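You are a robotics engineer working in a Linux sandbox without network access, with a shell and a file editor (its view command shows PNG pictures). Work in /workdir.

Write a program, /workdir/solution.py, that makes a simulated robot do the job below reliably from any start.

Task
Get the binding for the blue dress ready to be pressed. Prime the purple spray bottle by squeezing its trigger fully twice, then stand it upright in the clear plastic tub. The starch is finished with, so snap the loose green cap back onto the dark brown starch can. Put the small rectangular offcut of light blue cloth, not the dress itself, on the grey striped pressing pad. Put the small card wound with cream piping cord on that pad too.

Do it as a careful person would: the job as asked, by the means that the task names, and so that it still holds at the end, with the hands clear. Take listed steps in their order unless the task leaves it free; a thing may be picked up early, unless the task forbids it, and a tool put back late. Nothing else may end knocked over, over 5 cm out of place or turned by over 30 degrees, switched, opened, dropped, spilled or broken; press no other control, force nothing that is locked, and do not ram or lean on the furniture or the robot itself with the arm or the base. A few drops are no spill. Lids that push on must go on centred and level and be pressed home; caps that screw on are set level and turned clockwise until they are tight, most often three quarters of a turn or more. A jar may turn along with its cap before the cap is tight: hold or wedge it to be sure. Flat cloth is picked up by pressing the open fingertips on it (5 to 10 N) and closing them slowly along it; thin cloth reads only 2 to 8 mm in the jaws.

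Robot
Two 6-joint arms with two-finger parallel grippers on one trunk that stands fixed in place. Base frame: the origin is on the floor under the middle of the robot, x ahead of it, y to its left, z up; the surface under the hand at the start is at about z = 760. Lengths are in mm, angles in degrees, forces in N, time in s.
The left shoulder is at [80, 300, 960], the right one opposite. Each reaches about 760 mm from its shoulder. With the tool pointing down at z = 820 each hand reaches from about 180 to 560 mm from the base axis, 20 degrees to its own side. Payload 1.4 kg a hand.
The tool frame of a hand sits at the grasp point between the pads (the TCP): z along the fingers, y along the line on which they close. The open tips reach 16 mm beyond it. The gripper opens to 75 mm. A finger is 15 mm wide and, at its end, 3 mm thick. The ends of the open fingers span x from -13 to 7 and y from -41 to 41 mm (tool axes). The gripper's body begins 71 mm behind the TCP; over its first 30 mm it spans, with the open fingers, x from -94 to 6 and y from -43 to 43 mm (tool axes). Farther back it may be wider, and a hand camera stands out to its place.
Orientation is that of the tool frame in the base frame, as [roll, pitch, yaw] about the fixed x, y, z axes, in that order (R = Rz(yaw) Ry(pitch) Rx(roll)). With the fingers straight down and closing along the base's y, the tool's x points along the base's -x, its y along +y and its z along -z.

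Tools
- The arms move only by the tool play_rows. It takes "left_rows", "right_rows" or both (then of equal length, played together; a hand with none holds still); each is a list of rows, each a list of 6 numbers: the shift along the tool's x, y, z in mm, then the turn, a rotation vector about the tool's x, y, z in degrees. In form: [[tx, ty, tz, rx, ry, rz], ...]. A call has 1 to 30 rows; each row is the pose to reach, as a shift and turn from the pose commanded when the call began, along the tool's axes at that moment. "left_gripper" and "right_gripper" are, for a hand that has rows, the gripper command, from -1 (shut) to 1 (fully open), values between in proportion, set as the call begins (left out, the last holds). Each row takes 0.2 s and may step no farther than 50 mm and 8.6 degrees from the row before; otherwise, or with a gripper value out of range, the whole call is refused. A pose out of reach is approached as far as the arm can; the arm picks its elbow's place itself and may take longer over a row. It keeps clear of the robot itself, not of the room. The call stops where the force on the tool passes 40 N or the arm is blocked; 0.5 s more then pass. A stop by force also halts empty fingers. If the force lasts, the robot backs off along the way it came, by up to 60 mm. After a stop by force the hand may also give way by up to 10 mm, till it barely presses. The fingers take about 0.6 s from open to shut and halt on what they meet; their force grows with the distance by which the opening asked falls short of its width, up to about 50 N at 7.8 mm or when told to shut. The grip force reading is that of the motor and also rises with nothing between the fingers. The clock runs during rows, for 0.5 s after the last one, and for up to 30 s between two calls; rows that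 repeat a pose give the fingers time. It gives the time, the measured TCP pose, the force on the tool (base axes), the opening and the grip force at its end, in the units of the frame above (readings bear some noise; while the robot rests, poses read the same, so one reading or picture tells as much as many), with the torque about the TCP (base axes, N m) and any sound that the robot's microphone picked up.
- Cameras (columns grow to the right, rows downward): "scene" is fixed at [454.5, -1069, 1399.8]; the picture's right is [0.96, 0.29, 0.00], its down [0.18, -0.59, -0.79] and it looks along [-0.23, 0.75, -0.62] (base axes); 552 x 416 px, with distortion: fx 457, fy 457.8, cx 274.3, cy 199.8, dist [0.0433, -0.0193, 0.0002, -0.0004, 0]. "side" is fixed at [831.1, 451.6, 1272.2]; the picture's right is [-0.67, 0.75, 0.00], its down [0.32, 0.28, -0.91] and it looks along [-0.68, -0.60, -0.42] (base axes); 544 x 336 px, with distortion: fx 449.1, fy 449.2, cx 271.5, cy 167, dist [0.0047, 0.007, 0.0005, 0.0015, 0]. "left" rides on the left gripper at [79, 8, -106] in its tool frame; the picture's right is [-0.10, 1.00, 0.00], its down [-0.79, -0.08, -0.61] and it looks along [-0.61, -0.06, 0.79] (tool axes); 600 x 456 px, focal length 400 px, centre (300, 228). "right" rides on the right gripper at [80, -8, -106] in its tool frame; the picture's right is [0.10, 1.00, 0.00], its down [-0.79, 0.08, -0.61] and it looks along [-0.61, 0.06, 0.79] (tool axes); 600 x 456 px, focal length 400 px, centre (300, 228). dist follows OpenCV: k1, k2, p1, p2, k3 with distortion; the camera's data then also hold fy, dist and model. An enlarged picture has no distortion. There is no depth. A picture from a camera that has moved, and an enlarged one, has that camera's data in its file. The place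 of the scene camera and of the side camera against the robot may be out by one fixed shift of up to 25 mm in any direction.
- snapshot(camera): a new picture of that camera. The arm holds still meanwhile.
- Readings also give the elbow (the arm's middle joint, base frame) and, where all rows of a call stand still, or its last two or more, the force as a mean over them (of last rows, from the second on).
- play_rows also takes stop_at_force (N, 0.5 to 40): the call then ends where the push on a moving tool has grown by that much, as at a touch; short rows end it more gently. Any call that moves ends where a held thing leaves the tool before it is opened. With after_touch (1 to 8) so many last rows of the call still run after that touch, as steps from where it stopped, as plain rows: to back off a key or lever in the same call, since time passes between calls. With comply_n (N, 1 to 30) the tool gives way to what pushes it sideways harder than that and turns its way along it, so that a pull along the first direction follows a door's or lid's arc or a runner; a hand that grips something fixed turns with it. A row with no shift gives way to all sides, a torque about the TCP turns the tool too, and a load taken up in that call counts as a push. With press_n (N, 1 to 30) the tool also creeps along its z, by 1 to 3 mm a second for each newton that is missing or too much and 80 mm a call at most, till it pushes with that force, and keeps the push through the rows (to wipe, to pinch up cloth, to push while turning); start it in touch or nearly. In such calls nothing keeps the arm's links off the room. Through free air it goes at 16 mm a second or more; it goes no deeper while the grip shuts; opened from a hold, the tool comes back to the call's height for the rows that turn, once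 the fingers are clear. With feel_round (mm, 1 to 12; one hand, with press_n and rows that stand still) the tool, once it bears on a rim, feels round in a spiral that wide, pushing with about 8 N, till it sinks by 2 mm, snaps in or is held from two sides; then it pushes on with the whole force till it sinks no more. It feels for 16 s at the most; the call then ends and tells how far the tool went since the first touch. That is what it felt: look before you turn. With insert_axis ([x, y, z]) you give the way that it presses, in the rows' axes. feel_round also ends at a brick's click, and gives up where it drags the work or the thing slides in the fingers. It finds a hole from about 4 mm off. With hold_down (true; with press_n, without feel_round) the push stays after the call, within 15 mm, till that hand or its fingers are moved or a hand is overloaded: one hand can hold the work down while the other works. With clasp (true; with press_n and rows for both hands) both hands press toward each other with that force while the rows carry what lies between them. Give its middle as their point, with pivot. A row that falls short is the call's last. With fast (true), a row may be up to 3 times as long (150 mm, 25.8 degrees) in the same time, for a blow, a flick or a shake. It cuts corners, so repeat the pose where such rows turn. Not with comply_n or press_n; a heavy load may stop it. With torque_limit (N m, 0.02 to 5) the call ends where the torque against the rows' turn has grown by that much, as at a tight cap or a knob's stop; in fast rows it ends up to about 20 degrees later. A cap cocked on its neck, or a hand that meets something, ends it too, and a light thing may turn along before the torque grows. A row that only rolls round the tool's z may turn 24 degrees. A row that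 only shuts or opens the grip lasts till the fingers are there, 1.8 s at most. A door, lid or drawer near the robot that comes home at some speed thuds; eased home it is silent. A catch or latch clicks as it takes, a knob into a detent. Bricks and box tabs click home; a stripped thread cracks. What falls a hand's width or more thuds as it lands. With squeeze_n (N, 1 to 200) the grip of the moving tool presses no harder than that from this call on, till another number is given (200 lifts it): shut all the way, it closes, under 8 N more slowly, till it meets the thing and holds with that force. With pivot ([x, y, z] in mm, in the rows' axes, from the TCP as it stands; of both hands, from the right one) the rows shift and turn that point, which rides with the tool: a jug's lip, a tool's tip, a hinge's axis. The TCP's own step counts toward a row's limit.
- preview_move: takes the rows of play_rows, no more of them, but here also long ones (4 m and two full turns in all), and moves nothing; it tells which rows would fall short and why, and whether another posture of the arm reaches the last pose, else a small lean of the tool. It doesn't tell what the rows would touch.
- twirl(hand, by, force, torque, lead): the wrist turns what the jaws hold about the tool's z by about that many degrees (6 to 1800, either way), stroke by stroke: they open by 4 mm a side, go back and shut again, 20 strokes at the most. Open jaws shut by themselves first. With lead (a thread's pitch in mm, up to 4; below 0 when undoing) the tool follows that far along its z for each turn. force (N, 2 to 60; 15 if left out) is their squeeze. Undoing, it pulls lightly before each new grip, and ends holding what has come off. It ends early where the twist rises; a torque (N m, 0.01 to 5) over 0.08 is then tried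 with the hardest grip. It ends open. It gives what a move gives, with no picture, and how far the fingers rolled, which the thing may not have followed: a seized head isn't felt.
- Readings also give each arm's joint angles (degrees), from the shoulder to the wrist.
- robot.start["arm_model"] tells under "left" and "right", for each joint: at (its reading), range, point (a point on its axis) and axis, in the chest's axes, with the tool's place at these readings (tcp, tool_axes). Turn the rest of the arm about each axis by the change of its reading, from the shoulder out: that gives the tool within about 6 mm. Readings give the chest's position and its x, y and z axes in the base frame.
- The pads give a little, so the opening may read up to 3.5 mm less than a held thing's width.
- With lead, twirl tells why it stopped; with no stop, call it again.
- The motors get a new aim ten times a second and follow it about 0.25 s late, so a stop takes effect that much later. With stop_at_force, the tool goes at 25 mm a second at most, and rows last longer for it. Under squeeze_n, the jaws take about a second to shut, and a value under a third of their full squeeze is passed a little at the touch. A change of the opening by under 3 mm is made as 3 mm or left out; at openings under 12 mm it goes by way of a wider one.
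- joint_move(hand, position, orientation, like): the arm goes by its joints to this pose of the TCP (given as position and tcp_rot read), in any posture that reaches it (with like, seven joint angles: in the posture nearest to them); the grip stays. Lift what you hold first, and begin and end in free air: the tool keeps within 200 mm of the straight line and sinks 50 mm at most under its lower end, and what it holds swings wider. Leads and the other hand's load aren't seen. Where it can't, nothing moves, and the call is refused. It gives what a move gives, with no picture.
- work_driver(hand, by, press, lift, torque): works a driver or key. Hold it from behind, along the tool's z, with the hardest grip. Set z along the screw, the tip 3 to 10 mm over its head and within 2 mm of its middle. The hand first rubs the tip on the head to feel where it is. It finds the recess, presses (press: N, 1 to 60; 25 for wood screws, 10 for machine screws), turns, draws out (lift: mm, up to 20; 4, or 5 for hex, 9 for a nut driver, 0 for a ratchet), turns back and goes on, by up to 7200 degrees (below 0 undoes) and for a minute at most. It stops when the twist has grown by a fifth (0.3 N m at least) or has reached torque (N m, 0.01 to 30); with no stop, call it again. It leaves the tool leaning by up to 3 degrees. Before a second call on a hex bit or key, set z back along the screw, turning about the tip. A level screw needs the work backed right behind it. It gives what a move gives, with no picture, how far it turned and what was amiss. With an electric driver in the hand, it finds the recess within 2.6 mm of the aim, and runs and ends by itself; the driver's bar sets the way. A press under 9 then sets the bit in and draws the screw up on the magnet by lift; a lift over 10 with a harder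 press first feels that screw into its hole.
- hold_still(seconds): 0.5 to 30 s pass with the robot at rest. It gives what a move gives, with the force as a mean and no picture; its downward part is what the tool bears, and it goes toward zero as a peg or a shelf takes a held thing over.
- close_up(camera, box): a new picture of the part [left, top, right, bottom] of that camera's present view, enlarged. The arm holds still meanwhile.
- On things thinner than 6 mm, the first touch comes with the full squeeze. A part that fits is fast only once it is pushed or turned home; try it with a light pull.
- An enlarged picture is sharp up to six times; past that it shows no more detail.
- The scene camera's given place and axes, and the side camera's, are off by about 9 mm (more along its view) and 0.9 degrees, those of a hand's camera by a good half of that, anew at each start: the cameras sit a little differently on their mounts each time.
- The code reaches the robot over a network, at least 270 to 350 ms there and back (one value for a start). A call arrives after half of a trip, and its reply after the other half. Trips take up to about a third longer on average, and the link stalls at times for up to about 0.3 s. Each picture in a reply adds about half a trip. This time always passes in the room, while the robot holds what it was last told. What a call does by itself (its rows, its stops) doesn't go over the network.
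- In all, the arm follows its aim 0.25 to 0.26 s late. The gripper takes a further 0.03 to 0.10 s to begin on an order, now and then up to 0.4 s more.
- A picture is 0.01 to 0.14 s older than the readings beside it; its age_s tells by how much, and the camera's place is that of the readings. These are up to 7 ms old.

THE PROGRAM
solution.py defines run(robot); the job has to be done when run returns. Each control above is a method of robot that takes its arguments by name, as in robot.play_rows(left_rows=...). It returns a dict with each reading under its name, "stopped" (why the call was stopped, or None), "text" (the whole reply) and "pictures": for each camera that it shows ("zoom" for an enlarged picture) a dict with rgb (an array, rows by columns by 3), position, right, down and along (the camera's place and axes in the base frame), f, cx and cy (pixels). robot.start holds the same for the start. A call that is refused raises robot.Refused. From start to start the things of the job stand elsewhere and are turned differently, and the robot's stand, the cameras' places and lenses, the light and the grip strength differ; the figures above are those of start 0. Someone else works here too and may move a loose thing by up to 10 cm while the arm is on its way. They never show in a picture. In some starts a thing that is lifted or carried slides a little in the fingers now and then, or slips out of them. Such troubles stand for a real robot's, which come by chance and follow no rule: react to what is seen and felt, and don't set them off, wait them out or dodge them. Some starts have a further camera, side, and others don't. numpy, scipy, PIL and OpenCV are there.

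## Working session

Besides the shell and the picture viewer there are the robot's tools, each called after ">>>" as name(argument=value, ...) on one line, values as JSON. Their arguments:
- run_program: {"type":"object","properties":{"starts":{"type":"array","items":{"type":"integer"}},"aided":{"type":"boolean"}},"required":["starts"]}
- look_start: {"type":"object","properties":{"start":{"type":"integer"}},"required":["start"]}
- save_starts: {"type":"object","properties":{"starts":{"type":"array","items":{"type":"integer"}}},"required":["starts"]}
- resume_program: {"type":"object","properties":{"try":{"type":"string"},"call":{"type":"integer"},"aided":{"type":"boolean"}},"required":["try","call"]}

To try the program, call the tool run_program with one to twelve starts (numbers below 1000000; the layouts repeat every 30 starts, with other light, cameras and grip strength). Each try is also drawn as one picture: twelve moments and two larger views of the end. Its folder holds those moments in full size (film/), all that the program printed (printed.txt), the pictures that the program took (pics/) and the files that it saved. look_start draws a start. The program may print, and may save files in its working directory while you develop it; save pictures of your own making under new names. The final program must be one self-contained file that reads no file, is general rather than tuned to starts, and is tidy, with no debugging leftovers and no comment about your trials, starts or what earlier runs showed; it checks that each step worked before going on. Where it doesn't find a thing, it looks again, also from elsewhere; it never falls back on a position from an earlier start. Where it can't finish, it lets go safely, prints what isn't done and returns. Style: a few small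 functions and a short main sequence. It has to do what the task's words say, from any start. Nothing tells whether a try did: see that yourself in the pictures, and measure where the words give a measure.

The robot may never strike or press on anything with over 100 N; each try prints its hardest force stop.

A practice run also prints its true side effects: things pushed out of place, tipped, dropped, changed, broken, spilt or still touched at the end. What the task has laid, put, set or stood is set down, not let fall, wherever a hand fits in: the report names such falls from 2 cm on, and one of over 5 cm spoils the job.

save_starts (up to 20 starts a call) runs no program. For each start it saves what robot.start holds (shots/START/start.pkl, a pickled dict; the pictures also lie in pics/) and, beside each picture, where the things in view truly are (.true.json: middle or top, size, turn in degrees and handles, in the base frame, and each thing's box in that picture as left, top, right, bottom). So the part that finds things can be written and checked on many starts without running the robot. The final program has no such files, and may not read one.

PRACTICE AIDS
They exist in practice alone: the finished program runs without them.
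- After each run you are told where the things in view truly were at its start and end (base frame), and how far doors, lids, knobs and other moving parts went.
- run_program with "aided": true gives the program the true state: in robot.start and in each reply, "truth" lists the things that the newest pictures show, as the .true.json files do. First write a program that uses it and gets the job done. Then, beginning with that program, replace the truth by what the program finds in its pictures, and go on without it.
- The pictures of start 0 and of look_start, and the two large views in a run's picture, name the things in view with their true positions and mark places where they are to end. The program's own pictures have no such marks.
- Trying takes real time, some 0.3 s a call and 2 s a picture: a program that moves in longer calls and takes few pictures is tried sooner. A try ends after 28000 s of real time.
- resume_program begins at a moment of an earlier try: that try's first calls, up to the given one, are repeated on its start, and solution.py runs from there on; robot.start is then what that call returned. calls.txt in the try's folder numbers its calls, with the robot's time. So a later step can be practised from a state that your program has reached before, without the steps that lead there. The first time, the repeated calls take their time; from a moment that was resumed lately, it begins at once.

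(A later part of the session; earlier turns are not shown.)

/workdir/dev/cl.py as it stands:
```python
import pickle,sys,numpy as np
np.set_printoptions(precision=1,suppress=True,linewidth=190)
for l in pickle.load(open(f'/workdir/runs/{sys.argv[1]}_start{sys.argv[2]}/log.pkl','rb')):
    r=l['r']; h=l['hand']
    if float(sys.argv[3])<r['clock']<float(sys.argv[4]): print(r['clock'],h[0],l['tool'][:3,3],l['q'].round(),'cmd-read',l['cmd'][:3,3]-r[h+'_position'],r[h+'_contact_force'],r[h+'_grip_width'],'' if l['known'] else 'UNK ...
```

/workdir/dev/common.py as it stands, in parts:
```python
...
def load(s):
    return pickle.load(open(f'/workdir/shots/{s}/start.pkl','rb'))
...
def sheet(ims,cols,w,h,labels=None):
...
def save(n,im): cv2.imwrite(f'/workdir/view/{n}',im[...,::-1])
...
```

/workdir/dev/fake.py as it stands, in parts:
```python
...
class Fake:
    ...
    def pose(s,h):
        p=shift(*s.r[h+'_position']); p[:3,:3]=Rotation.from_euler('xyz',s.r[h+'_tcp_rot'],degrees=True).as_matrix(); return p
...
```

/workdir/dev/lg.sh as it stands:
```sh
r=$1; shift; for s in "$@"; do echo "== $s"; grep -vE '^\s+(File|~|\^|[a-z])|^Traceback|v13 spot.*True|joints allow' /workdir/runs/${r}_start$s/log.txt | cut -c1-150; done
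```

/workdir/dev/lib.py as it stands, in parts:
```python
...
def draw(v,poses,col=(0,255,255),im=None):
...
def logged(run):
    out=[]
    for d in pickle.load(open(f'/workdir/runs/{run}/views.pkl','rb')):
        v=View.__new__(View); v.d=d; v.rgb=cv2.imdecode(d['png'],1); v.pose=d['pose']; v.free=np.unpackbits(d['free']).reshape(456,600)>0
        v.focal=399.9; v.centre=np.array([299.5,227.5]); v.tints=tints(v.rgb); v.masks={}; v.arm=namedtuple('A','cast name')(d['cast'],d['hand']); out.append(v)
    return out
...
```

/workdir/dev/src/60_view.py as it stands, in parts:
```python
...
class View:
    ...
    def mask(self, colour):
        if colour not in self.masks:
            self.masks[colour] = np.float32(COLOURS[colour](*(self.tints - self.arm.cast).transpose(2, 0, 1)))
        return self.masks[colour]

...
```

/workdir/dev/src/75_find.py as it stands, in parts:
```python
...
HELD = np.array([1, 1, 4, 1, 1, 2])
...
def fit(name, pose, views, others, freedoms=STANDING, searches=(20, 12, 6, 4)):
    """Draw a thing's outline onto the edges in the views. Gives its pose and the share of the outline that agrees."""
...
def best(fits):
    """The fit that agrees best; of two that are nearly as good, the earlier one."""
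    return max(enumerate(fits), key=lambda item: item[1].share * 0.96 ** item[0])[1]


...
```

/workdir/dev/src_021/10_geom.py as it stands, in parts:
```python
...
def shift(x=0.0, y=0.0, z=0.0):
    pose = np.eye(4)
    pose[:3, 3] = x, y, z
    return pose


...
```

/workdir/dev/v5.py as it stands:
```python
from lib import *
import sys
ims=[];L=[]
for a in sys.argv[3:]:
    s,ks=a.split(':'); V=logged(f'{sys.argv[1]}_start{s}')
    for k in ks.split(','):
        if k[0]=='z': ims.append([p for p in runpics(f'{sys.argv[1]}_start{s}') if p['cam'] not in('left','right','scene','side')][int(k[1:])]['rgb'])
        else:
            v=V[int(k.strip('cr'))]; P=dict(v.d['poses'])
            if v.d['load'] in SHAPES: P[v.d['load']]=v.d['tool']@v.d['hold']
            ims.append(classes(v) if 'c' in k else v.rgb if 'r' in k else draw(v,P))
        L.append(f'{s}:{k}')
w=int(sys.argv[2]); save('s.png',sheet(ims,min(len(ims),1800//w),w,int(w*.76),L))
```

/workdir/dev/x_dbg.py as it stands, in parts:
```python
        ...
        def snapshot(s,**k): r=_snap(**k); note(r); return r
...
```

```bash
cd /workdir/dev && bash lg.sh 024 152 | head -42; python cl.py 024 152 95 245 | cut -c1-200; bash lg.sh 024 154 | sed -n '/## prime/,/## stow/p'
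```

```text
== 152
69 plan bottle right tilt 50 [ 32.  33.  -9. -72. -19. -15.] [491.4  93.5 760. ] y180 l0.0
87 v14 glance right bottle True [505.3  33.3 760.5] y-123 l0.1 0.63
92 v15 glance right bottle True [506.   33.7 760.2] y-123 l0.3 0.47
96   grip 23.8 32.6
101 v16 hold bottle 23.8 [137.9  -0.  117.5] [495.8  88.9 784.7] y180 l0.7 0.2
107 v17 hold bottle 23.8 [137.9  -0.  117.5] [491.8  92.2 785.5] y180 l0.1 0.19
110 v17 hold bottle 23.8 [137.9  -0.  117.5] [507.2  99.9 784.1] y180 l3.4 
112 TROUBLE in set_down the bottle came down on something else
118 v18 hold bottle 23.8 [161.6  -0.6 136.8] [511.8  39.5 753.8] y-122 l1.8 0.29
127 v19 hold bottle 23.8 [161.6  -0.6 136.8] [506.5  33.9 768.1] y-123 l0.1 0.25
129 v19 hold bottle 23.8 [161.6  -0.6 136.8] [504.1  32.2 754.3] y-123 l0.2 
145 v21 spot bottle 2 True 0.77 [491.7   7.4 760. ] y-124 l0.0
145 plan bottle right tilt 50 [ 30.  28.   0. -74. -21. -17.] [481.6  74.2 760. ] y180 l0.0
155 v22 glance right bottle True [491.1   5.1 760.6] y-123 l0.1 0.64
161 v23 glance right bottle True [492.    6.4 760.2] y-123 l0.2 0.47
168   grip 23.8 32.6
173 v24 hold bottle 23.8 [139.1  -0.  116.6] [487.1  68.1 783.9] y180 l1.1 0.2
180 v25 hold bottle 23.8 [139.1  -0.  116.6] [482.3  73.2 784.1] y-180 l0.2 0.18
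182 v25 hold bottle 23.8 [139.1  -0.  116.6] [500.2  81.9 783.1] y179 l3.8 
184 TROUBLE in set_down the bottle came down on something else
187   stop right stopped in row 4 (right hand): the held thing left the tool; the commanded pose is now the measured one
187 TROUBLE in check_hold the bottle slipped out of the fingers
199 v27 spot bottle 2 True 0.75 [447.2  67.3 760. ] y-178 l0.0
206 v28 glance left bottle True [447.5  68.1 760.7] y-179 l0.1 0.72
211 v29 glance left bottle True [447.3  64.9 760.3] y-177 l0.5 0.7
218    heard: click
218   grip 51.5 26.1
219 v30 glance left bottle True [450.9  66.8 759.7] y-173 l0.4 0.73
222    left hand out of reach, approached as far as the arm can: row 1 (row 1: joint 6 at its end (1 is at the shoulder); short
224    left hand out of reach, approached as far as the arm can: row 1 (row 1: joint 6 at its end (1 is at the shoulder); short
229    heard: click
229   grip 51.5 32.7
230 v31 glance left bottle True [457.   68.3 759.7] y-172 l0.1 0.77
237    heard: thud, thud, thud
246 v33 spot bottle 2 False 0.12 
257 v35 spot bottle 4 False 0.13 
261 v36 spot bottle 5 False 0.12 
275 v37 spot bottle 6 False 0.12 
289 v38 spot bottle 7 False 0.09 
300 v39 spot bottle 8 False 0.13 
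307 v40 spot bottle 9 False 0.13 
95.6 r [505.   33.2 942.3] [ 32.  33.  -8. -72. -20. -15.] cmd-read [ 2.4  1.7 -2.5] [-5.1, -3.0, -0.2] 23.8   
101.0 r [492.2  89.1 965.8] [ 49.  48. -40. -46.  35.  37.] cmd-read [ 4.2  8.  11. ] [-4.5, -6.9, 1.1] 23.8   
103.3 r [491.3  91.7 966.7] [ 49.  49. -44. -43.  35.  38.] cmd-read [ 4.1  6.8 16.3] [5.7, 7.6, 0.5] 23.8   
104.7 r [491.5  91.7 966.4] [ 49.  49. -43. -44.  35.  38.] cmd-read [ 4.7  6.9 23.2] [-8.0, -9.6, -3.5] 23.8   
106.0 r [490.5  91.8 966.5] [ 49.  49. -43. -43.  35.  38.] cmd-read [ 5.   6.8 19.2] [-4.0, -5.3, -0.4] 23.8   
107.2 r [490.4  92.5 966.7] [ 49.  49. -43. -43.  35.  38.] cmd-read [ 5.2  7.9 19.2] [0.0, -1.0, 0.1] 23.8   
110.0 r [496.4  94.9 964.9] [ 49.  47. -37. -51.  36.  37.] cmd-read [ 1.4  3.5 -4.4] [3.1, 4.7, 4.5] 23.8   
112.0 r [491.3  92.6 965.9] [ 49.  49. -42. -45.  35.  38.] cmd-read [ 5.5  4.3 17.1] [-8.3, -10.2, -5.1] 23.8   
117.8 r [506.5  36.7 965.4] [ 32.  32. -12. -69. -19. -15.] cmd-read [5.9 3.5 9.2] [2.9, 1.6, 1.6] 23.8   
120.2 r [503.9  32.3 974.9] [ 32.  33. -16. -63. -20. -14.] cmd-read [10.7  5.7 25. ] [-11.7, -4.8, -6.9] 23.8   
121.5 r [504.5  32.5 976.3] [ 32.  32. -16. -63. -20. -15.] cmd-read [11.5  6.2 31.7] [-1.5, -1.1, -4.6] 23.8   
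122.7 r [504.6  32.5 976.1] [ 32.  32. -16. -63. -20. -15.] cmd-read [12.   5.7 31.1] [0.0, 0.2, -3.2] 23.8   
124.0 r [505.7  32.9 978.5] [ 32.  32. -16. -63. -19. -15.] cmd-read [12.7  5.  33.1] [-3.4, -2.2, -5.4] 23.8   
125.3 r [506.8  31.6 978.5] [ 32.  33. -16. -63. -19. -15.] cmd-read [12.3  5.7 34.1] [-3.0, -1.0, -5.3] 23.8   
126.7 r [507.7  32.2 979.8] [ 32.  32. -16. -63. -19. -15.] cmd-read [10.7  6.4 34. ] [1.0, 0.8, -4.8] 23.8   
129.0 r [506.2  31.2 966. ] [ 32.  32. -13. -66. -19. -15.] cmd-read [ 8.9  7.6 21.5] [3.6, 1.9, -0.7] 23.8   
130.5 r [505.9  30.9 964.8] [ 32.  33. -13. -66. -19. -15.] cmd-read [0.4 0.2 1.1] [-6.8, -3.4, -3.2] 23.8   
131.9 r [505.9  31.  964.9] [ 32.  33. -13. -66. -19. -15.] cmd-read [0.5 0.  1. ] [-0.3, -0.9, -0.1] 54.7   
134.4 r [ 478.8   -9.  1004.6] [ 29.  22.  -7. -61. -21. -17.] cmd-read [-2.8 -3.   4. ] [2.3, 3.1, -0.5] 54.7   
138.0 r [ 188.5 -301.2 1055.6] [ -1. -42.  24. -10.  -1.  -1.] cmd-read [-3.  -0.6 -2.9] [0.2, 1.8, 1.4] 54.7   
142.3 l [ 443.5   97.5 1094. ] [ -13.   22.  -28.   -9.   25. -103.] cmd-read [ 0.4 -1.5 -1.7] [0.2, 0.7, 0.9] 0.2   
145.0 l [ 382.8  135.7 1061. ] [ -7.  -2.  11. -36.  31. -79.] cmd-read [-0.8 -0.1  3.2] [4.6, -0.6, 4.1] 0.2   
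150.5 l [ 190.5  299.7 1054.5] [  0. -42.  24. -10.  -0.  -0.] cmd-read [-4.5  0.9 -3. ] [0.9, 1.0, 1.6] 0.2   
154.1 r [462.3 -36.1 980.4] [ 27.  16.   7. -68. -23. -19.] cmd-read [3.9 4.7 1.5] [-7.3, -4.7, -4.3] 54.7   
155.4 r [462.7 -35.9 981.5] [ 27.  16.   6. -68. -23. -19.] cmd-read [3.4 4.6 0.4] [-4.0, -3.0, -0.9] 54.7   
157.8 r [471.6 -26.3 968.8] [ 28.  19.   5. -71. -23. -19.] cmd-read [2.8 4.4 0.7] [-4.5, -2.8, -1.1] 54.7   
160.6 r [490.8   3.6 941.2] [ 30.  27.   0. -74. -22. -17.] cmd-read [ 2.6  3.  -1.1] [-4.4, -3.2, -0.4] 54.7   
162.5 r [491.9   4.6 942.1] [ 30.  27.   0. -74. -22. -18.] cmd-read [-0.5  1.7 -3.3] [-1.9, -1.6, 0.5] 54.7   
163.8 r [492.3   5.1 942.5] [ 30.  27.   0. -74. -22. -18.] cmd-read [-0.2  1.4 -4.1] [-0.2, -1.3, 0.6] 54.7   
165.1 r [491.7   6.  941.8] [ 30.  27.   0. -74. -22. -17.] cmd-read [-0.7  1.1 -4.3] [-2.4, -2.4, 0.9] 54.7   
167.8 r [491.2   6.5 941.2] [ 30.  28.   0. -74. -22. -17.] cmd-read [-0.2  0.5 -3.8] [-4.4, -2.9, 0.4] 23.8   
173.3 r [484.1  69.9 965.3] [ 49.  41. -29. -51.  35.  37.] cmd-read [ 4.4  8.4 11.3] [-4.1, -7.4, -0.3] 23.8   
175.6 r [482.7  71.3 965.3] [ 49.  42. -30. -49.  34.  37.] cmd-read [ 5.2  8.1 16.6] [-9.5, -11.0, -0.2] 23.8   
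176.9 r [482.3  71.6 965.8] [ 49.  42. -31. -49.  34.  38.] cmd-read [ 7.2  7.4 19.2] [-4.2, -7.0, 0.5] 23.8   
178.2 r [481.9  72.  965.8] [ 49.  42. -30. -49.  34.  37.] cmd-read [ 7.3  9.1 18.7] [-3.7, -5.9, -0.1] 23.8   
179.5 r [482.5  73.8 965.6] [ 49.  42. -31. -49.  34.  37.] cmd-read [ 6.8  9.1 18.8] [-5.2, -6.4, 0.9] 23.8   
182.4 r [489.6  76.3 964.2] [ 49.  41. -26. -57.  36.  37.] cmd-read [ 0.3  2.5 -9.8] [3.4, 5.5, 6.4] 23.8   
184.2 r [483.1  72.7 965.2] [ 49.  42. -30. -50.  35.  38.] cmd-read [ 5.8  5.4 16.7] [-3.0, -4.4, -0.5] 23.8   
186.8 r [ 491.1   73.5 1001.5] [ 47.  38. -28. -54.  32.  32.] cmd-read [-1.8  2.2  1.5] [-0.7, -0.7, 0.3] 0.0 UNKNOWN stopped in row 4 (right hand): the held thing left the tool; the commanded pose i
192.0 r [ 188.6 -299.7 1054.9] [  1. -42.  24. -10.   0.   0.] cmd-read [-3.  -0.9 -2.1] [1.3, 0.5, 3.9] 0.0   
196.5 l [ 462.   133.2 1098. ] [  -8.   22.  -29.  -10.   25. -103.] cmd-read [-1.8 -2.7 -5.4] [-2.1, 0.8, 0.0] 0.2   
199.3 l [ 352.4  165.  1075.6] [ -2. -21.  30. -47.  31. -97.] cmd-read [-4.1 -0.8 -3.9] [3.0, 0.9, 3.7] 0.2   
203.4 l [464.7 125.1 943.4] [ -1.  34.   5. -44.  57. -96.] cmd-read [-2.9 -0.1 -5.4] [-4.5, -0.9, -0.1] 0.2   
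205.5 l [464.3 125.1 943.9] [ -1.  33.   6. -45.  57. -97.] cmd-read [-2.4  0.4 -5.6] [-0.1, 0.6, -0.2] 73.9   
207.9 l [468.2 110.4 934.2] [  -4.   35.    6.  -50.   57. -100.] cmd-read [-7.2 -1.1 -9.9] [3.4, 2.1, 0.3] 73.9   
210.6 l [468.2  72.4 911.2] [  -9.   36.   10.  -64.   57. -110.] cmd-read [ -6.5  -0.5 -12.1] [1.7, 0.8, 1.0] 73.9   
212.5 l [466.9  69.7 905.4] [ -10.   36.   12.  -67.   56. -113.] cmd-read [-3.2 -0.9  0.1] [1.7, 0.6, -2.8] 73.9   
213.8 l [466.6  69.3 905. ] [ -10.   35.   13.  -68.   55. -114.] cmd-read [-5.6 -1.4 -0.4] [5.1, 1.3, -1.6] 73.9   
215.1 l [464.1  68.7 903.5] [ -10.   35.   14.  -68.   55. -113.] cmd-read [-7.3 -1.1 -2.2] [3.2, 0.0, -0.9] 73.9   
217.6 l [460.8  68.3 902.5] [ -10.   35.   14.  -67.   55. -114.] cmd-read [-4.  -0.7 -1.2] [-0.6, -0.3, -0.1] 51.5   click
219.0 l [461.4  68.1 902.9] [ -10.   35.   13.  -67.   55. -113.] cmd-read [-4.6 -0.7 -1.5] [-2.3, -0.1, -0.4] 73.8   
221.0 l [470.2  71.4 904.1] [  -9.   35.   15.  -71.   55. -117.] cmd-read [-3.7  0.3  0.1] [4.8, -0.8, -1.9] 73.6   
222.1 l [470.2  71.4 904.1] [  -9.   35.   15.  -71.   55. -117.] cmd-read [-7.7 -0.9 -0.5] [4.8, 0.4, -1.2] 73.6   
223.4 l [468.4  73.9 904.1] [  -9.   34.   16.  -73.   55. -117.] cmd-read [-9.1 -3.1 -1.1] [3.9, 0.8, -1.7] 73.6   
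224.5 l [468.6  74.1 903.9] [  -9.   34.   16.  -72.   55. -117.] cmd-read [-10.9  -4.8  -1.5] [4.0, 0.3, -1.1] 73.6   
225.8 l [466.   74.5 903.8] [  -9.   34.   17.  -73.   55. -117.] cmd-read [-10.2  -6.7  -1.6] [4.0, 0.0, -0.8] 73.6   
228.9 l [464.6  74.8 902.2] [  -9.   34.   18.  -74.   55. -118.] cmd-read [-8.8 -7.  -0.2] [-0.2, -0.4, -0.6] 51.5   click
230.4 l [465.5  75.3 902.7] [  -9.   34.   18.  -74.   55. -118.] cmd-read [-9.7 -7.7 -0.5] [0.7, -0.2, -1.6] 74.6   
232.4 l [465.4  75.4 902.9] [  -9.   33.   18.  -74.   55. -118.] cmd-read [-9.8 -7.8 -0.6] [0.4, -1.2, -1.0] 74.6   
234.9 l [471.2 137.2 928.8] [  0.  35.   5. -45.  55. -98.] cmd-read [-10.8  -7.2  15.3] [-0.1, -1.3, -4.9] 74.6   
237.2 l [ 388.2  178.2 1082. ] [  2.   2.   3. -19.  35. -93.] cmd-read [-18.   -9.2  -5.4] [4.1, -0.1, 2.3] 74.6   thud, thud, thud
243.6 l [ 385.   179.1 1080.3] [  2.   2.   3. -18.  35. -93.] cmd-read [-14.7  -9.4  -3.6] [-0.7, -0.8, -1.4] 0.0   
176 ## prime_bottle True
183 v26 spot tub 2 True 0.87 [369.8 225.8 760. ] y-0 l0.0
183 plan bottle left tilt 30 [-37.  24.  -3. -46. -10. -19.] [369.8 225.8 764. ] y-0 l0.0
190 v27 glance left bottle True [428.9  39.  760.6] y-15 l0.1 0.75
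195 v28 glance left bottle True [431.3  37.2 759.8] y-16 l0.5 0.56
203   grip 23.8 36.2
207   stop left stopped in row 6 (left hand): the held thing left the tool; the commanded pose is now the measured one
207 TROUBLE in check_hold the bottle slipped out of the fingers
216 v30 spot bottle 2 True 0.76 [417.   42.4 760. ] y-16 l0.0
216 v30 spot tub 2 True 0.87 [368.1 226.6 760. ] y-0 l0.0
223 v32 spot tub 2 True 0.88 [369.2 226.3 760. ] y0 l0.0
223 plan bottle left tilt 30 [-38.  21.   1. -47. -11. -19.] [369.2 226.3 764. ] y0 l0.0
231 v33 glance left bottle True [418.1  44.1 760.2] y-15 l0.1 0.76
236 v34 glance left bottle True [420.6  42.5 759.7] y-16 l0.4 0.54
240   grip 23.8 36.6
245 v35 hold bottle 23.8 [ 88.9   0.5 154.5] [367.5 227.1 847.8] y-0 l0.7 0.65
245 v36 glance left tub False [369.2 226.3 760. ] y0 l0.0 0.0
254 v38 spot tub 2 True 0.78 [369.8 225.4 760. ] y-1 l0.0
262 v39 hold bottle 23.8 [ 88.9   0.5 154.5] [368.7 225.9 847. ] y-1 l0.4 0.66
266 v39 hold bottle 23.8 [ 88.9   0.5 154.5] [371.5 226.4 767.9] y-1 l0.2 
284 v41 spot bottle 2 True 0.62 [364.3 225.5 768.3] y-0 l0.0
284 v41 spot tub 2 True 0.77 [369.  226.8 760. ] y-0 l0.0
284 ## stow_bottle True
```

```bash
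cd /workdir/dev && python v5.py 024 360 152:16,17,18,19,26,27,28,29,30,31
```

```text
(no output)
```

View /workdir/view/s.png

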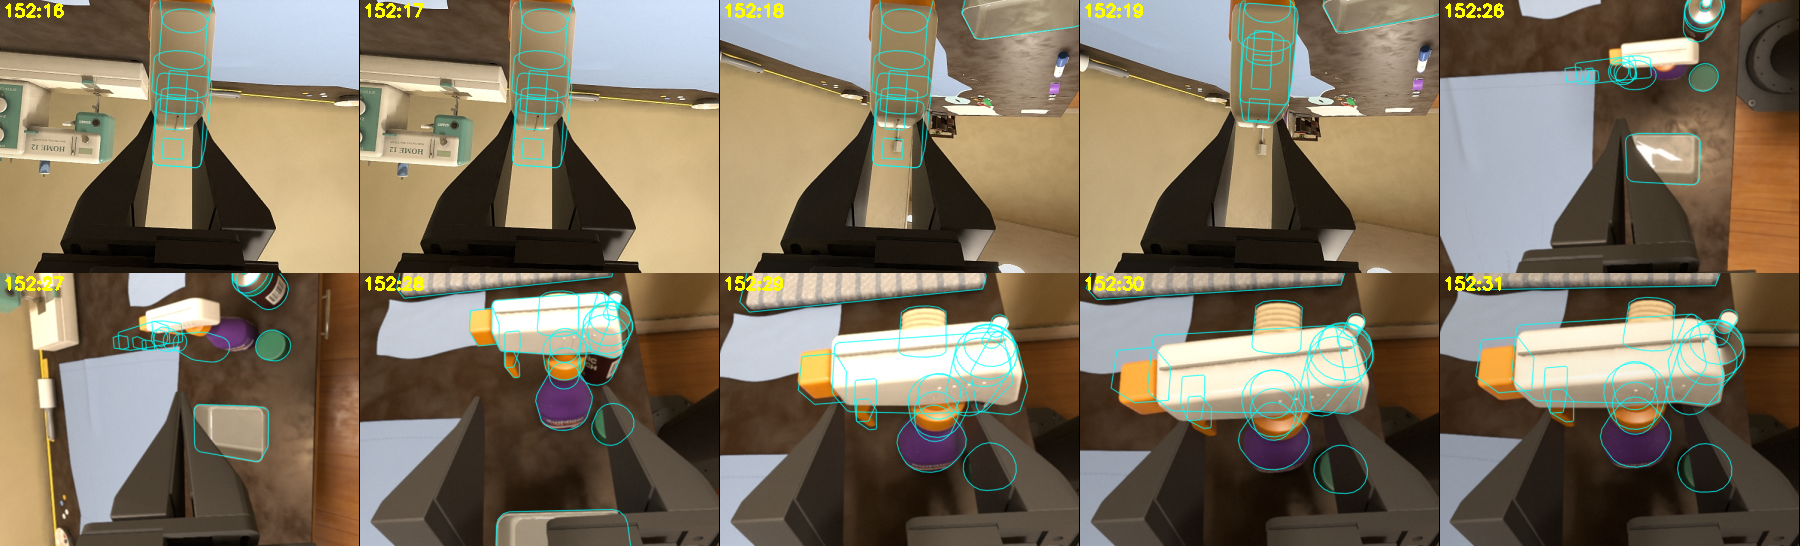

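```bash
cd /workdir/dev && ls /workdir/runs/024_start152/film | head -20; grep -n -E '^ *(3[0-9]|4[0-2]|9[0-9]|10[0-9]|11[0-9])[ :]' /workdir/runs/024_start152/calls.txt | cut -c1-110 | head -50; python - <<'E'
import pickle
L=pickle.load(open('/workdir/runs/024_start152/log.pkl','rb'))
for l in L:
    if 220<l['r']['clock']<238:
        for x in l['r']['text'].split('\n'):
            if 'reach' in x: print(l['r']['clock'],x, list(l['r'].keys()))
E
python v5.py 024 440 152:14,15,31r,32r; grep -h -B0 -A4 "plan bottle .* tilt [4-7]0" /workdir/runs/0{17,19,21,24}_start*/log.txt | grep -E "plan|hold" | cut -c1-120
```

```text
00_0s.png
01_38s.png
02_66s.png
03_124s.png
04_184s.png
05_257s.png
06_335s.png
07_475s.png
08_656s.png
09_851s.png
10_944s.png
11_1104s.png
30:30 69.4 s snapshot
31:31 84.5 s play_rows
32:32 87.1 s play_rows
33:33 87.5 s snapshot
34:34 89.2 s play_rows
35:35 92.0 s play_rows
36:36 92.3 s snapshot
37:37 95.6 s play_rows
38:38 101.0 s play_rows
39:39 101.3 s snapshot
40:40 103.3 s play_rows
41:41 104.7 s play_rows
42:42 106.0 s play_rows
90:90 199.3 s play_rows
91:91 199.7 s snapshot
92:92 203.4 s play_rows
93:93 205.5 s play_rows
94:94 205.9 s snapshot
95:95 207.9 s play_rows
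96:96 210.6 s play_rows
97:97 210.9 s snapshot
98:98 212.5 s play_rows
99:99 213.8 s play_rows
100:100 215.1 s play_rows
101:101 217.6 s play_rows
102:102 219.0 s play_rows
103:103 219.5 s snapshot
104:104 221.0 s play_rows
105:105 222.1 s play_rows
106:106 223.4 s play_rows
107:107 224.5 s play_rows
108:108 225.8 s play_rows
109:109 228.9 s play_rows
110:110 230.4 s play_rows
111:111 230.8 s snapshot
112:112 232.4 s play_rows
113:113 234.9 s play_rows
114:114 237.2 s play_rows
115:115 237.6 s snapshot
116:116 243.6 s play_rows
117:117 246.0 s play_rows
118:118 246.5 s snapshot
119:119 249.5 s play_rows
222.1 left hand out of reach, approached as far as the arm can: row 1 (row 1: joint 6 at its end (1 is at the shoulder); short by 6.0 mm and 1.0 degrees) ['stopped', 'text', 'clock', 'left_position', 'left_tcp_rot', 'left_contact_force', 'left_torque', 'left_grip_width', 'left_grip_force', 'left_joint angles', 'left_elbow', 'left hand out of reach, approached as far as the arm can', 'right_position', 'right_tcp_rot', 'right_contact_force', 'right_torque', 'right_grip_width', 'right_grip_force', 'right_joint angles', 'right_elbow', "left joints allow a turn about the tool's z of", 'chest position', 'chest axes', 'pictures']
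224.5 left hand out of reach, approached as far as the arm can: row 1 (row 1: joint 6 at its end (1 is at the shoulder); short by 4.0 mm and 1.0 degrees) ['stopped', 'text', 'clock', 'left_position', 'left_tcp_rot', 'left_contact_force', 'left_torque', 'left_grip_width', 'left_grip_force', 'left_joint angles', 'left_elbow', 'left hand out of reach, approached as far as the arm can', 'right_position', 'right_tcp_rot', 'right_contact_force', 'right_torque', 'right_grip_width', 'right_grip_force', 'right_joint angles', 'right_elbow', "left joints allow a turn about the tool's z of", 'chest position', 'chest axes', 'pictures']
68 plan bottle right tilt 60 [ 27.  49. -33. -60. -49. -35.] [525.8  90.5 760. ] y0 l0.0
106 v16 hold bottle 24.0 [156.7   0.3  89.8] [521.   86.  773.2] y0 l0.9 (38, 178)
187 plan bottle left tilt 40 [-27.  28.  -6. -58. -18. -21.] [465.3 272.9 764. ] y-0 l0.0
208 v29 hold bottle 24.0 [116.8  -0.3 138.5] [460.9 272.3 841.9] y-1 l0.7 (65, 164)
72 plan bottle left tilt 50 [-31.  42. -25. -50.  43.  47.] [471.8 -50.4 760. ] y165 l0.0
117 v16 hold bottle 23.8 [139.   -0.  116.3] [467.  -43.9 770.2] y165 l1.2 (33, 175)
201 plan bottle left tilt 50 [-45.  30.  -4. -73. -19. -18.] [456.3 180.1 764. ] y180 l0.0
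230 plan bottle left tilt 50 [-45.  30.  -4. -73. -19. -18.] [456.3 180.1 764. ] y180 l0.0
262 v33 hold bottle 23.8 [140.    0.2 116.1] [450.3 181.5 842.9] y179 l1.4 (24, 159)
67 plan bottle left tilt 40 [-21.  34. -18. -39.  34.  50.] [485.7  97.4 760. ] y180 l0.0
108 v16 hold bottle 23.8 [115.5   0.9 137.4] [477.9 102.  776. ] y180 l1.7 (27, 189)
185 plan bottle left tilt 40 [-28.  23.  -0. -60. -17. -26.] [457.1 278.1 764. ] y-180 l0.0
209 v29 hold bottle 23.8 [116.5  -0.2 137. ] [450.8 277.9 844.5] y179 l1.8 (32, 196)
64 plan bottle left tilt 40 [-36.  30. -11. -42. -33. -52.] [474.5  75.8 760. ] y0 l0.0
98 v16 hold bottle 23.9 [116.  -0. 139.] [470.4  76.7 773.3] y0 l0.9 (43, 140)
69 plan bottle left tilt 40 [-22.  27.  -9. -39.  36.  63.] [442.3 103.  760. ] y0 l0.0
111 v16 hold bottle 23.9 [114.3   0.3 137.8] [436.1 107.8 775.6] y-0 l1.2 (41, 159)
65 plan bottle right tilt 50 [ 32.  40. -23. -53. -39. -41.] [459.1  81.  760. ] y0 l0.0
107 v16 hold bottle 24.0 [137.6   0.2 117. ] [454.6  76.2 773.9] y0 l0.8 (42, 184)
214 plan bottle left tilt 40 [-43.  29.  -9. -58. -17. -23.] [410.7 186.9 764. ] y-179 l0.0
245 v29 hold bottle 23.8 [116.3   0.1 137.7] [405.1 185.9 843. ] y180 l1.2 (32, 149)
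149 plan bottle left tilt 40 [-33.  35. -16. -52. -17. -20.] [460.8 224.1 764. ] y-1 l0.0
175 v24 hold bottle 23.9 [116.6   0.8 137.2] [452.5 224.  843.5] y-1 l1.7 (43, 138)
70 plan bottle right tilt 40 [ 45.  27.  -4. -62.  11.  19.] [419.7  93.8 760. ] y0 l0.0
104 v16 hold bottle 23.8 [116.4   0.4 138.9] [415.2  89.6 776.2] y-0 l0.7 (9, 141)
67 plan bottle right tilt 50 [ 32.  33.  -8. -72. -20. -15.] [489.7  93.5 760. ] y180 l0.0
104 v16 hold bottle 23.9 [139.5   0.1 117.9] [484.7  88.7 771.7] y-180 l0.8 (26, 193)
176 plan bottle left tilt 40 [-30.  24.  -0. -60. -18. -25.] [456.1 229.  764. ] y-180 l0.0
199 v29 hold bottle 23.9 [116.4   0.1 140.4] [449.8 230.4 842.6] y179 l1.4 (38, 185)
66 plan bottle right tilt 60 [ 38.  41. -15. -87. -11.  -4.] [535.3  97.3 760. ] y0 l0.0
99 v16 hold bottle 23.9 [157.2  -1.   89.5] [530.3  91.2 772.8] y0 l1.5 (35, 166)
170 plan bottle left tilt 40 [-27.  31. -10. -59. -20. -23.] [457.5 225.3 764. ] y-0 l0.0
192 v29 hold bottle 23.9 [115.1  -0.1 138.6] [452.3 224.7 843.4] y-0 l0.9 (60, 162)
68 plan bottle left tilt 40 [-21.  34. -17. -41.  34.  48.] [484.4  97.  760. ] y180 l0.0
114 v16 hold bottle 24.0 [114.9   0.5 138.2] [478.1 100.2 774.7] y-179 l1.1 0.66
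189 plan bottle left tilt 40 [-29.  24.  -0. -60. -19. -29.] [455.2 280.1 764. ] y180 l0.0
215 v29 hold bottle 24.0 [116.3   0.2 140.2] [446.3 280.3 841.3] y179 l1.5 0.7
68 plan bottle left tilt 40 [-36.  30. -11. -42. -33. -52.] [475.5  76.3 760. ] y0 l0.0
111 v16 hold bottle 24.0 [115.2   0.4 136.4] [471.1  77.5 773.2] y-0 l0.8 0.54
67 plan bottle left tilt 40 [-22.  28.  -9. -40.  36.  63.] [441.8 103.3 760. ] y0 l0.0
113 v16 hold bottle 23.8 [116.    0.2 138.9] [435.4 106.9 774.5] y-0 l1.1 0.59
68 plan bottle right tilt 50 [ 32.  41. -23. -52. -39. -42.] [459.3  81.2 760. ] y0 l0.0
112 v16 hold bottle 23.8 [138.4  -0.9 117.4] [455.1  75.5 773.1] y0 l0.7 0.71
222 plan bottle left tilt 40 [-44.  29.  -8. -55. -22. -32.] [413.7 186.  764. ] y-179 l0.0
249 v31 hold bottle 23.8 [117.7   0.5 140.9] [407.4 186.8 839.5] y-180 l1.0 0.7
145 plan bottle left tilt 40 [-33.  36. -19. -52. -16. -20.] [464.9 225.7 764. ] y-1 l0.0
176 v24 hold bottle 24.0 [116.7  -0.5 141. ] [456.7 226.2 841. ] y-1 l1.3 0.59
69 plan bottle right tilt 50 [ 45.  20.  10. -80.  13.  18.] [440.6  37.2 760. ] y-15 l0.0
113 v16 hold bottle 24.0 [138.2   0.6 116.1] [436.9  33.3 773.7] y-15 l0.7 0.65
188 plan bottle left tilt 40 [-37.  18.   9. -58. -21. -29.] [370.  224.4 764. ] y-0 l0.0
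217 v29 hold bottle 24.0 [119.6   0.5 144.3] [367.1 225.5 840.8] y-1 l0.4 0.59
140 plan bottle left tilt 40 [-33.  35. -16. -53. -15. -18.] [461.3 224.  764. ] y-1 l0.0
163 v24 hold bottle 24.0 [116.    0.8 140.4] [459.1 223.8 843. ] y-1 l0.6 0.59
69 plan bottle right tilt 50 [ 32.  33.  -9. -72. -19. -15.] [491.4  93.5 760. ] y180 l0.0
101 v16 hold bottle 23.8 [137.9  -0.  117.5] [495.8  88.9 784.7] y180 l0.7 0.2
145 plan bottle right tilt 50 [ 30.  28.   0. -74. -21. -17.] [481.6  74.2 760. ] y180 l0.0
173 v24 hold bottle 23.8 [139.1  -0.  116.6] [487.1  68.1 783.9] y180 l1.1 0.2
452 plan bottle left tilt 40 [-37.  21.   2. -55. -26. -39.] [458.4 230.1 764. ] y-178 l0.0
66 plan bottle right tilt 40 [ 33.  40. -27. -48. -22. -29.] [479.   50.6 760. ] y-165 l0.0
100 v16 hold bottle 23.8 [115.8  -0.3 139.2] [473.7  45.6 773.4] y-165 l1.2 0.71
169 plan bottle left tilt 40 [-37.  33. -16. -45. -31. -41.] [408.  179.7 764. ] y-180 l0.0
191 v29 hold bottle 23.8 [118.   -0.4 140.6] [403.1 179.6 843.9] y180 l0.6 0.65
71 plan bottle right tilt 40 [ 38.  34. -16. -53.  26.  28.] [491.4   4.4 760. ] y-120 l0.0
104 v16 hold bottle 23.9 [116.2   0.4 139.9] [485.5   0.6 772.8] y-120 l0.8 0.58
177 plan bottle right tilt 60 [ 31.  26.   9. -95. -22. -19.] [457.4 180.  764. ] y-150 l0.0
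204 v29 hold bottle 23.9 [157.    0.2  90.6] [452.8 174.1 841.5] y-150 l1.1 0.5
173 plan bottle left tilt 40 [-30.  32. -13. -52. -19. -24.] [464.  277.8 764. ] y180 l0.0
200 v29 hold bottle 23.9 [117.9   0.4 139.6] [456.4 277.8 840.7] y179 l1.6 0.62
69 plan bottle right tilt 60 [ 27.  50. -34. -59. -49. -35.] [526.6  91.2 760. ] y0 l0.0
109 v16 hold bottle 24.0 [157.9   0.3  90.2] [521.   85.2 772.2] y-0 l1.2 0.63
183 plan bottle left tilt 40 [-28.  27.  -5. -58. -19. -21.] [467.1 275.  764. ] y-0 l0.0
207 v29 hold bottle 24.0 [117.    0.9 138.5] [462.  273.8 844.7] y-0 l0.8 0.57
```

View /workdir/view/s.png

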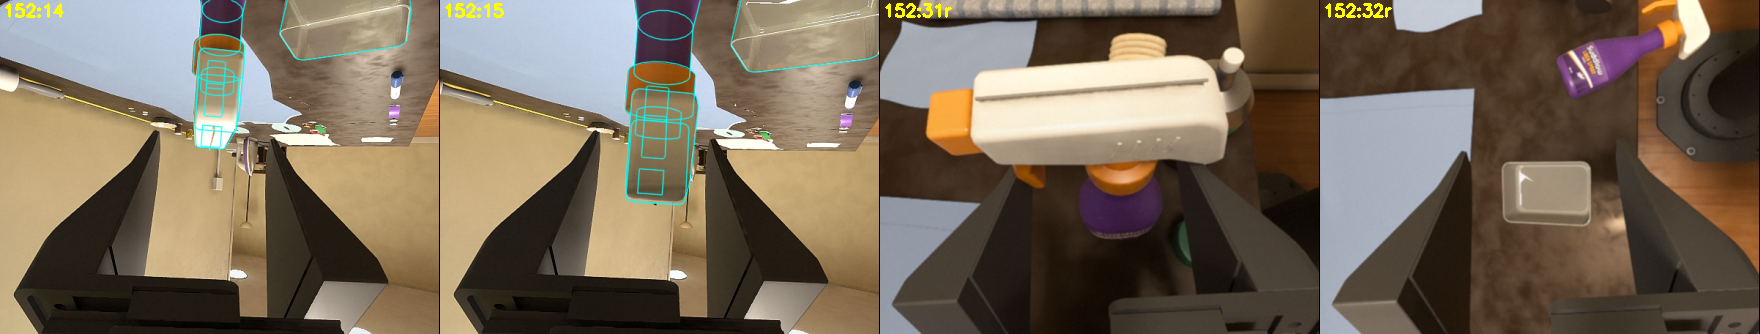

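```bash
cd /workdir && cat > solution.py <<'E'
import numpy as np
def run(robot):
    p=robot.snapshot(camera='scene')['pictures']['scene']
    d=np.array([450,80,880])-p['position']; s=np.array([d@p['right'],d@p['down'],d@p['along']]); u=np.array([p['cx'],p['cy']])+p['f']*s[:2]/s[2]
    robot.close_up(camera='scene',box=[int(v) for v in np.r_[u-60,u+60]])
    robot.snapshot(camera='left')
E
python - <<'E'
import pickle
s=pickle.load(open('/workdir/shots/0/start.pkl','rb'))
for h in('left','right'): print(s['arm_model'][h]['range'])
E
cd dev; cat > u6.py <<'E'
from lib import *
V=logged('024_start152'); ims=[]
for k,k0 in((16,16),(18,16),(24,24)):
    v=V[k]; taken=v.d['tool']@V[k0].d['hold']
    F=[fit('bottle',shift(z=-s)@taken,[v],{},HELD,(8,5,3)) for s in range(0,37,6)]
    print(k,[(round(float(f.share),2),round(float(taken[2,3]-f.pose[2,3]))) for f in F]); f=best(F)
    ims+=[cv2.resize(draw(v,{'bottle':f.pose}),(400,304)),np.uint8(np.dstack([v.mask('white')*v.free*255]*3))]
save('s.png',sheet(ims[:4],4,400,304))
E
python u6.py
```

```text
[[-148.0, 173.0], [-88.0, 118.0], [0.0, 0.0], [2.0, 175.0], [-88.0, 88.0], [2.0, 178.0], [-118.0, 118.0]]
[[-148.0, 173.0], [-88.0, 118.0], [0.0, 0.0], [2.0, 175.0], [-88.0, 88.0], [2.0, 178.0], [-118.0, 118.0]]
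16 [(0.02, 0), (0.06, 7), (0.08, 13), (0.1, 19), (0.12, 26), (0.2, 32), (0.18, 36)]
18 [(0.05, 1), (0.08, 7), (0.1, 12), (0.12, 19), (0.16, 26), (0.29, 31), (0.21, 35)]
24 [(0.04, 1), (0.06, 8), (0.08, 13), (0.09, 20), (0.16, 28), (0.2, 30), (0.18, 35)]
```

>>> resume_program(try="024_start152", call=113)

```text
start 152: the program ran to its end; ended at 237 s after 3 calls; force stops 0; side effects: linen spray is still touched; picture: runs/025_start152/film.png
truly, at the start (base frame, mm): small spray bottle middle [512.0, 42.0, 861.0], turned -124.0 degrees; small spray bottle trigger middle [529.0, 66.0, 918.0], turned to -0.0 degrees (shut 0.0, open 20.0); notions tub top [460.0, 230.0, 764.0], turned -4.0 degrees; starch can middle [398.0, 1.0, 823.0], turned 113.0 degrees; blue offcut middle [655.0, -104.0, 761.0], its own corners [[568.0, -164.0, 761.0], [735.0, -159.0, 767.0], [741.0, -54.0, 760.0], [574.0, -57.0, 760.0]], 100% lying open; pressing pad top [533.0, -310.0, 781.0], turned 0.0 degrees; card of piping cord middle [447.0, -89.0, 775.0], turned -95.0 degrees; spray button middle [398.0, 1.0, 891.0], slid to -0.0 (shut 0.0, open 2.0); marker pen middle [400.0, 550.0, 769.0], turned -90.0 degrees; starch can cap middle [390.0, 90.0, 777.0], turned -90.0 degrees; notions tub middle [460.0, 230.0, 785.0], turned 0.0 degrees; pressing pad middle [533.0, -310.0, 772.0], turned 0.0 degrees; purple clip jaw middle [400.0, 748.0, 772.0], turned to -0.0 degrees (shut 0.0, open 32.0); fabric clip middle [400.0, 747.0, 764.0], turned -90.0 degrees
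truly, at the end (base frame, mm): small spray bottle middle [452.0, 118.0, 867.0], turned 171.0 degrees; small spray bottle trigger middle [493.0, 106.0, 914.0], turned to -0.0 degrees (shut 0.0, open 20.0); notions tub top [460.0, 230.0, 764.0], turned -4.0 degrees; starch can middle [398.0, 1.0, 823.0], turned 113.0 degrees; blue offcut middle [655.0, -104.0, 761.0], its own corners [[568.0, -164.0, 761.0], [735.0, -159.0, 767.0], [741.0, -54.0, 760.0], [574.0, -57.0, 760.0]], 100% lying open; pressing pad top [533.0, -310.0, 781.0], turned 0.0 degrees; card of piping cord middle [447.0, -89.0, 775.0], turned -95.0 degrees; spray button middle [398.0, 1.0, 891.0], slid to -0.0 (shut 0.0, open 2.0); notions tub middle [460.0, 230.0, 785.0], turned 0.0 degrees; starch can cap middle [375.0, 91.0, 777.0], turned -87.0 degrees; marker pen middle [400.0, 550.0, 769.0], turned -90.0 degrees; pressing pad middle [533.0, -310.0, 772.0], turned 0.0 degrees
truly, parts that move: small spray bottle trigger turns from 0 (shut) to 20 (open) degrees: -0 at the start, -0 to 20 on the way, -0 at the end; spray button slides from 0 (shut) to 2 (open) mm: -0 at the start, -0 to -0 on the way, -0 at the end; purple clip jaw turns from 0 (shut) to 32 (open) degrees: -0 at the start, -0 to -0 on the way, -0 at the end
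```

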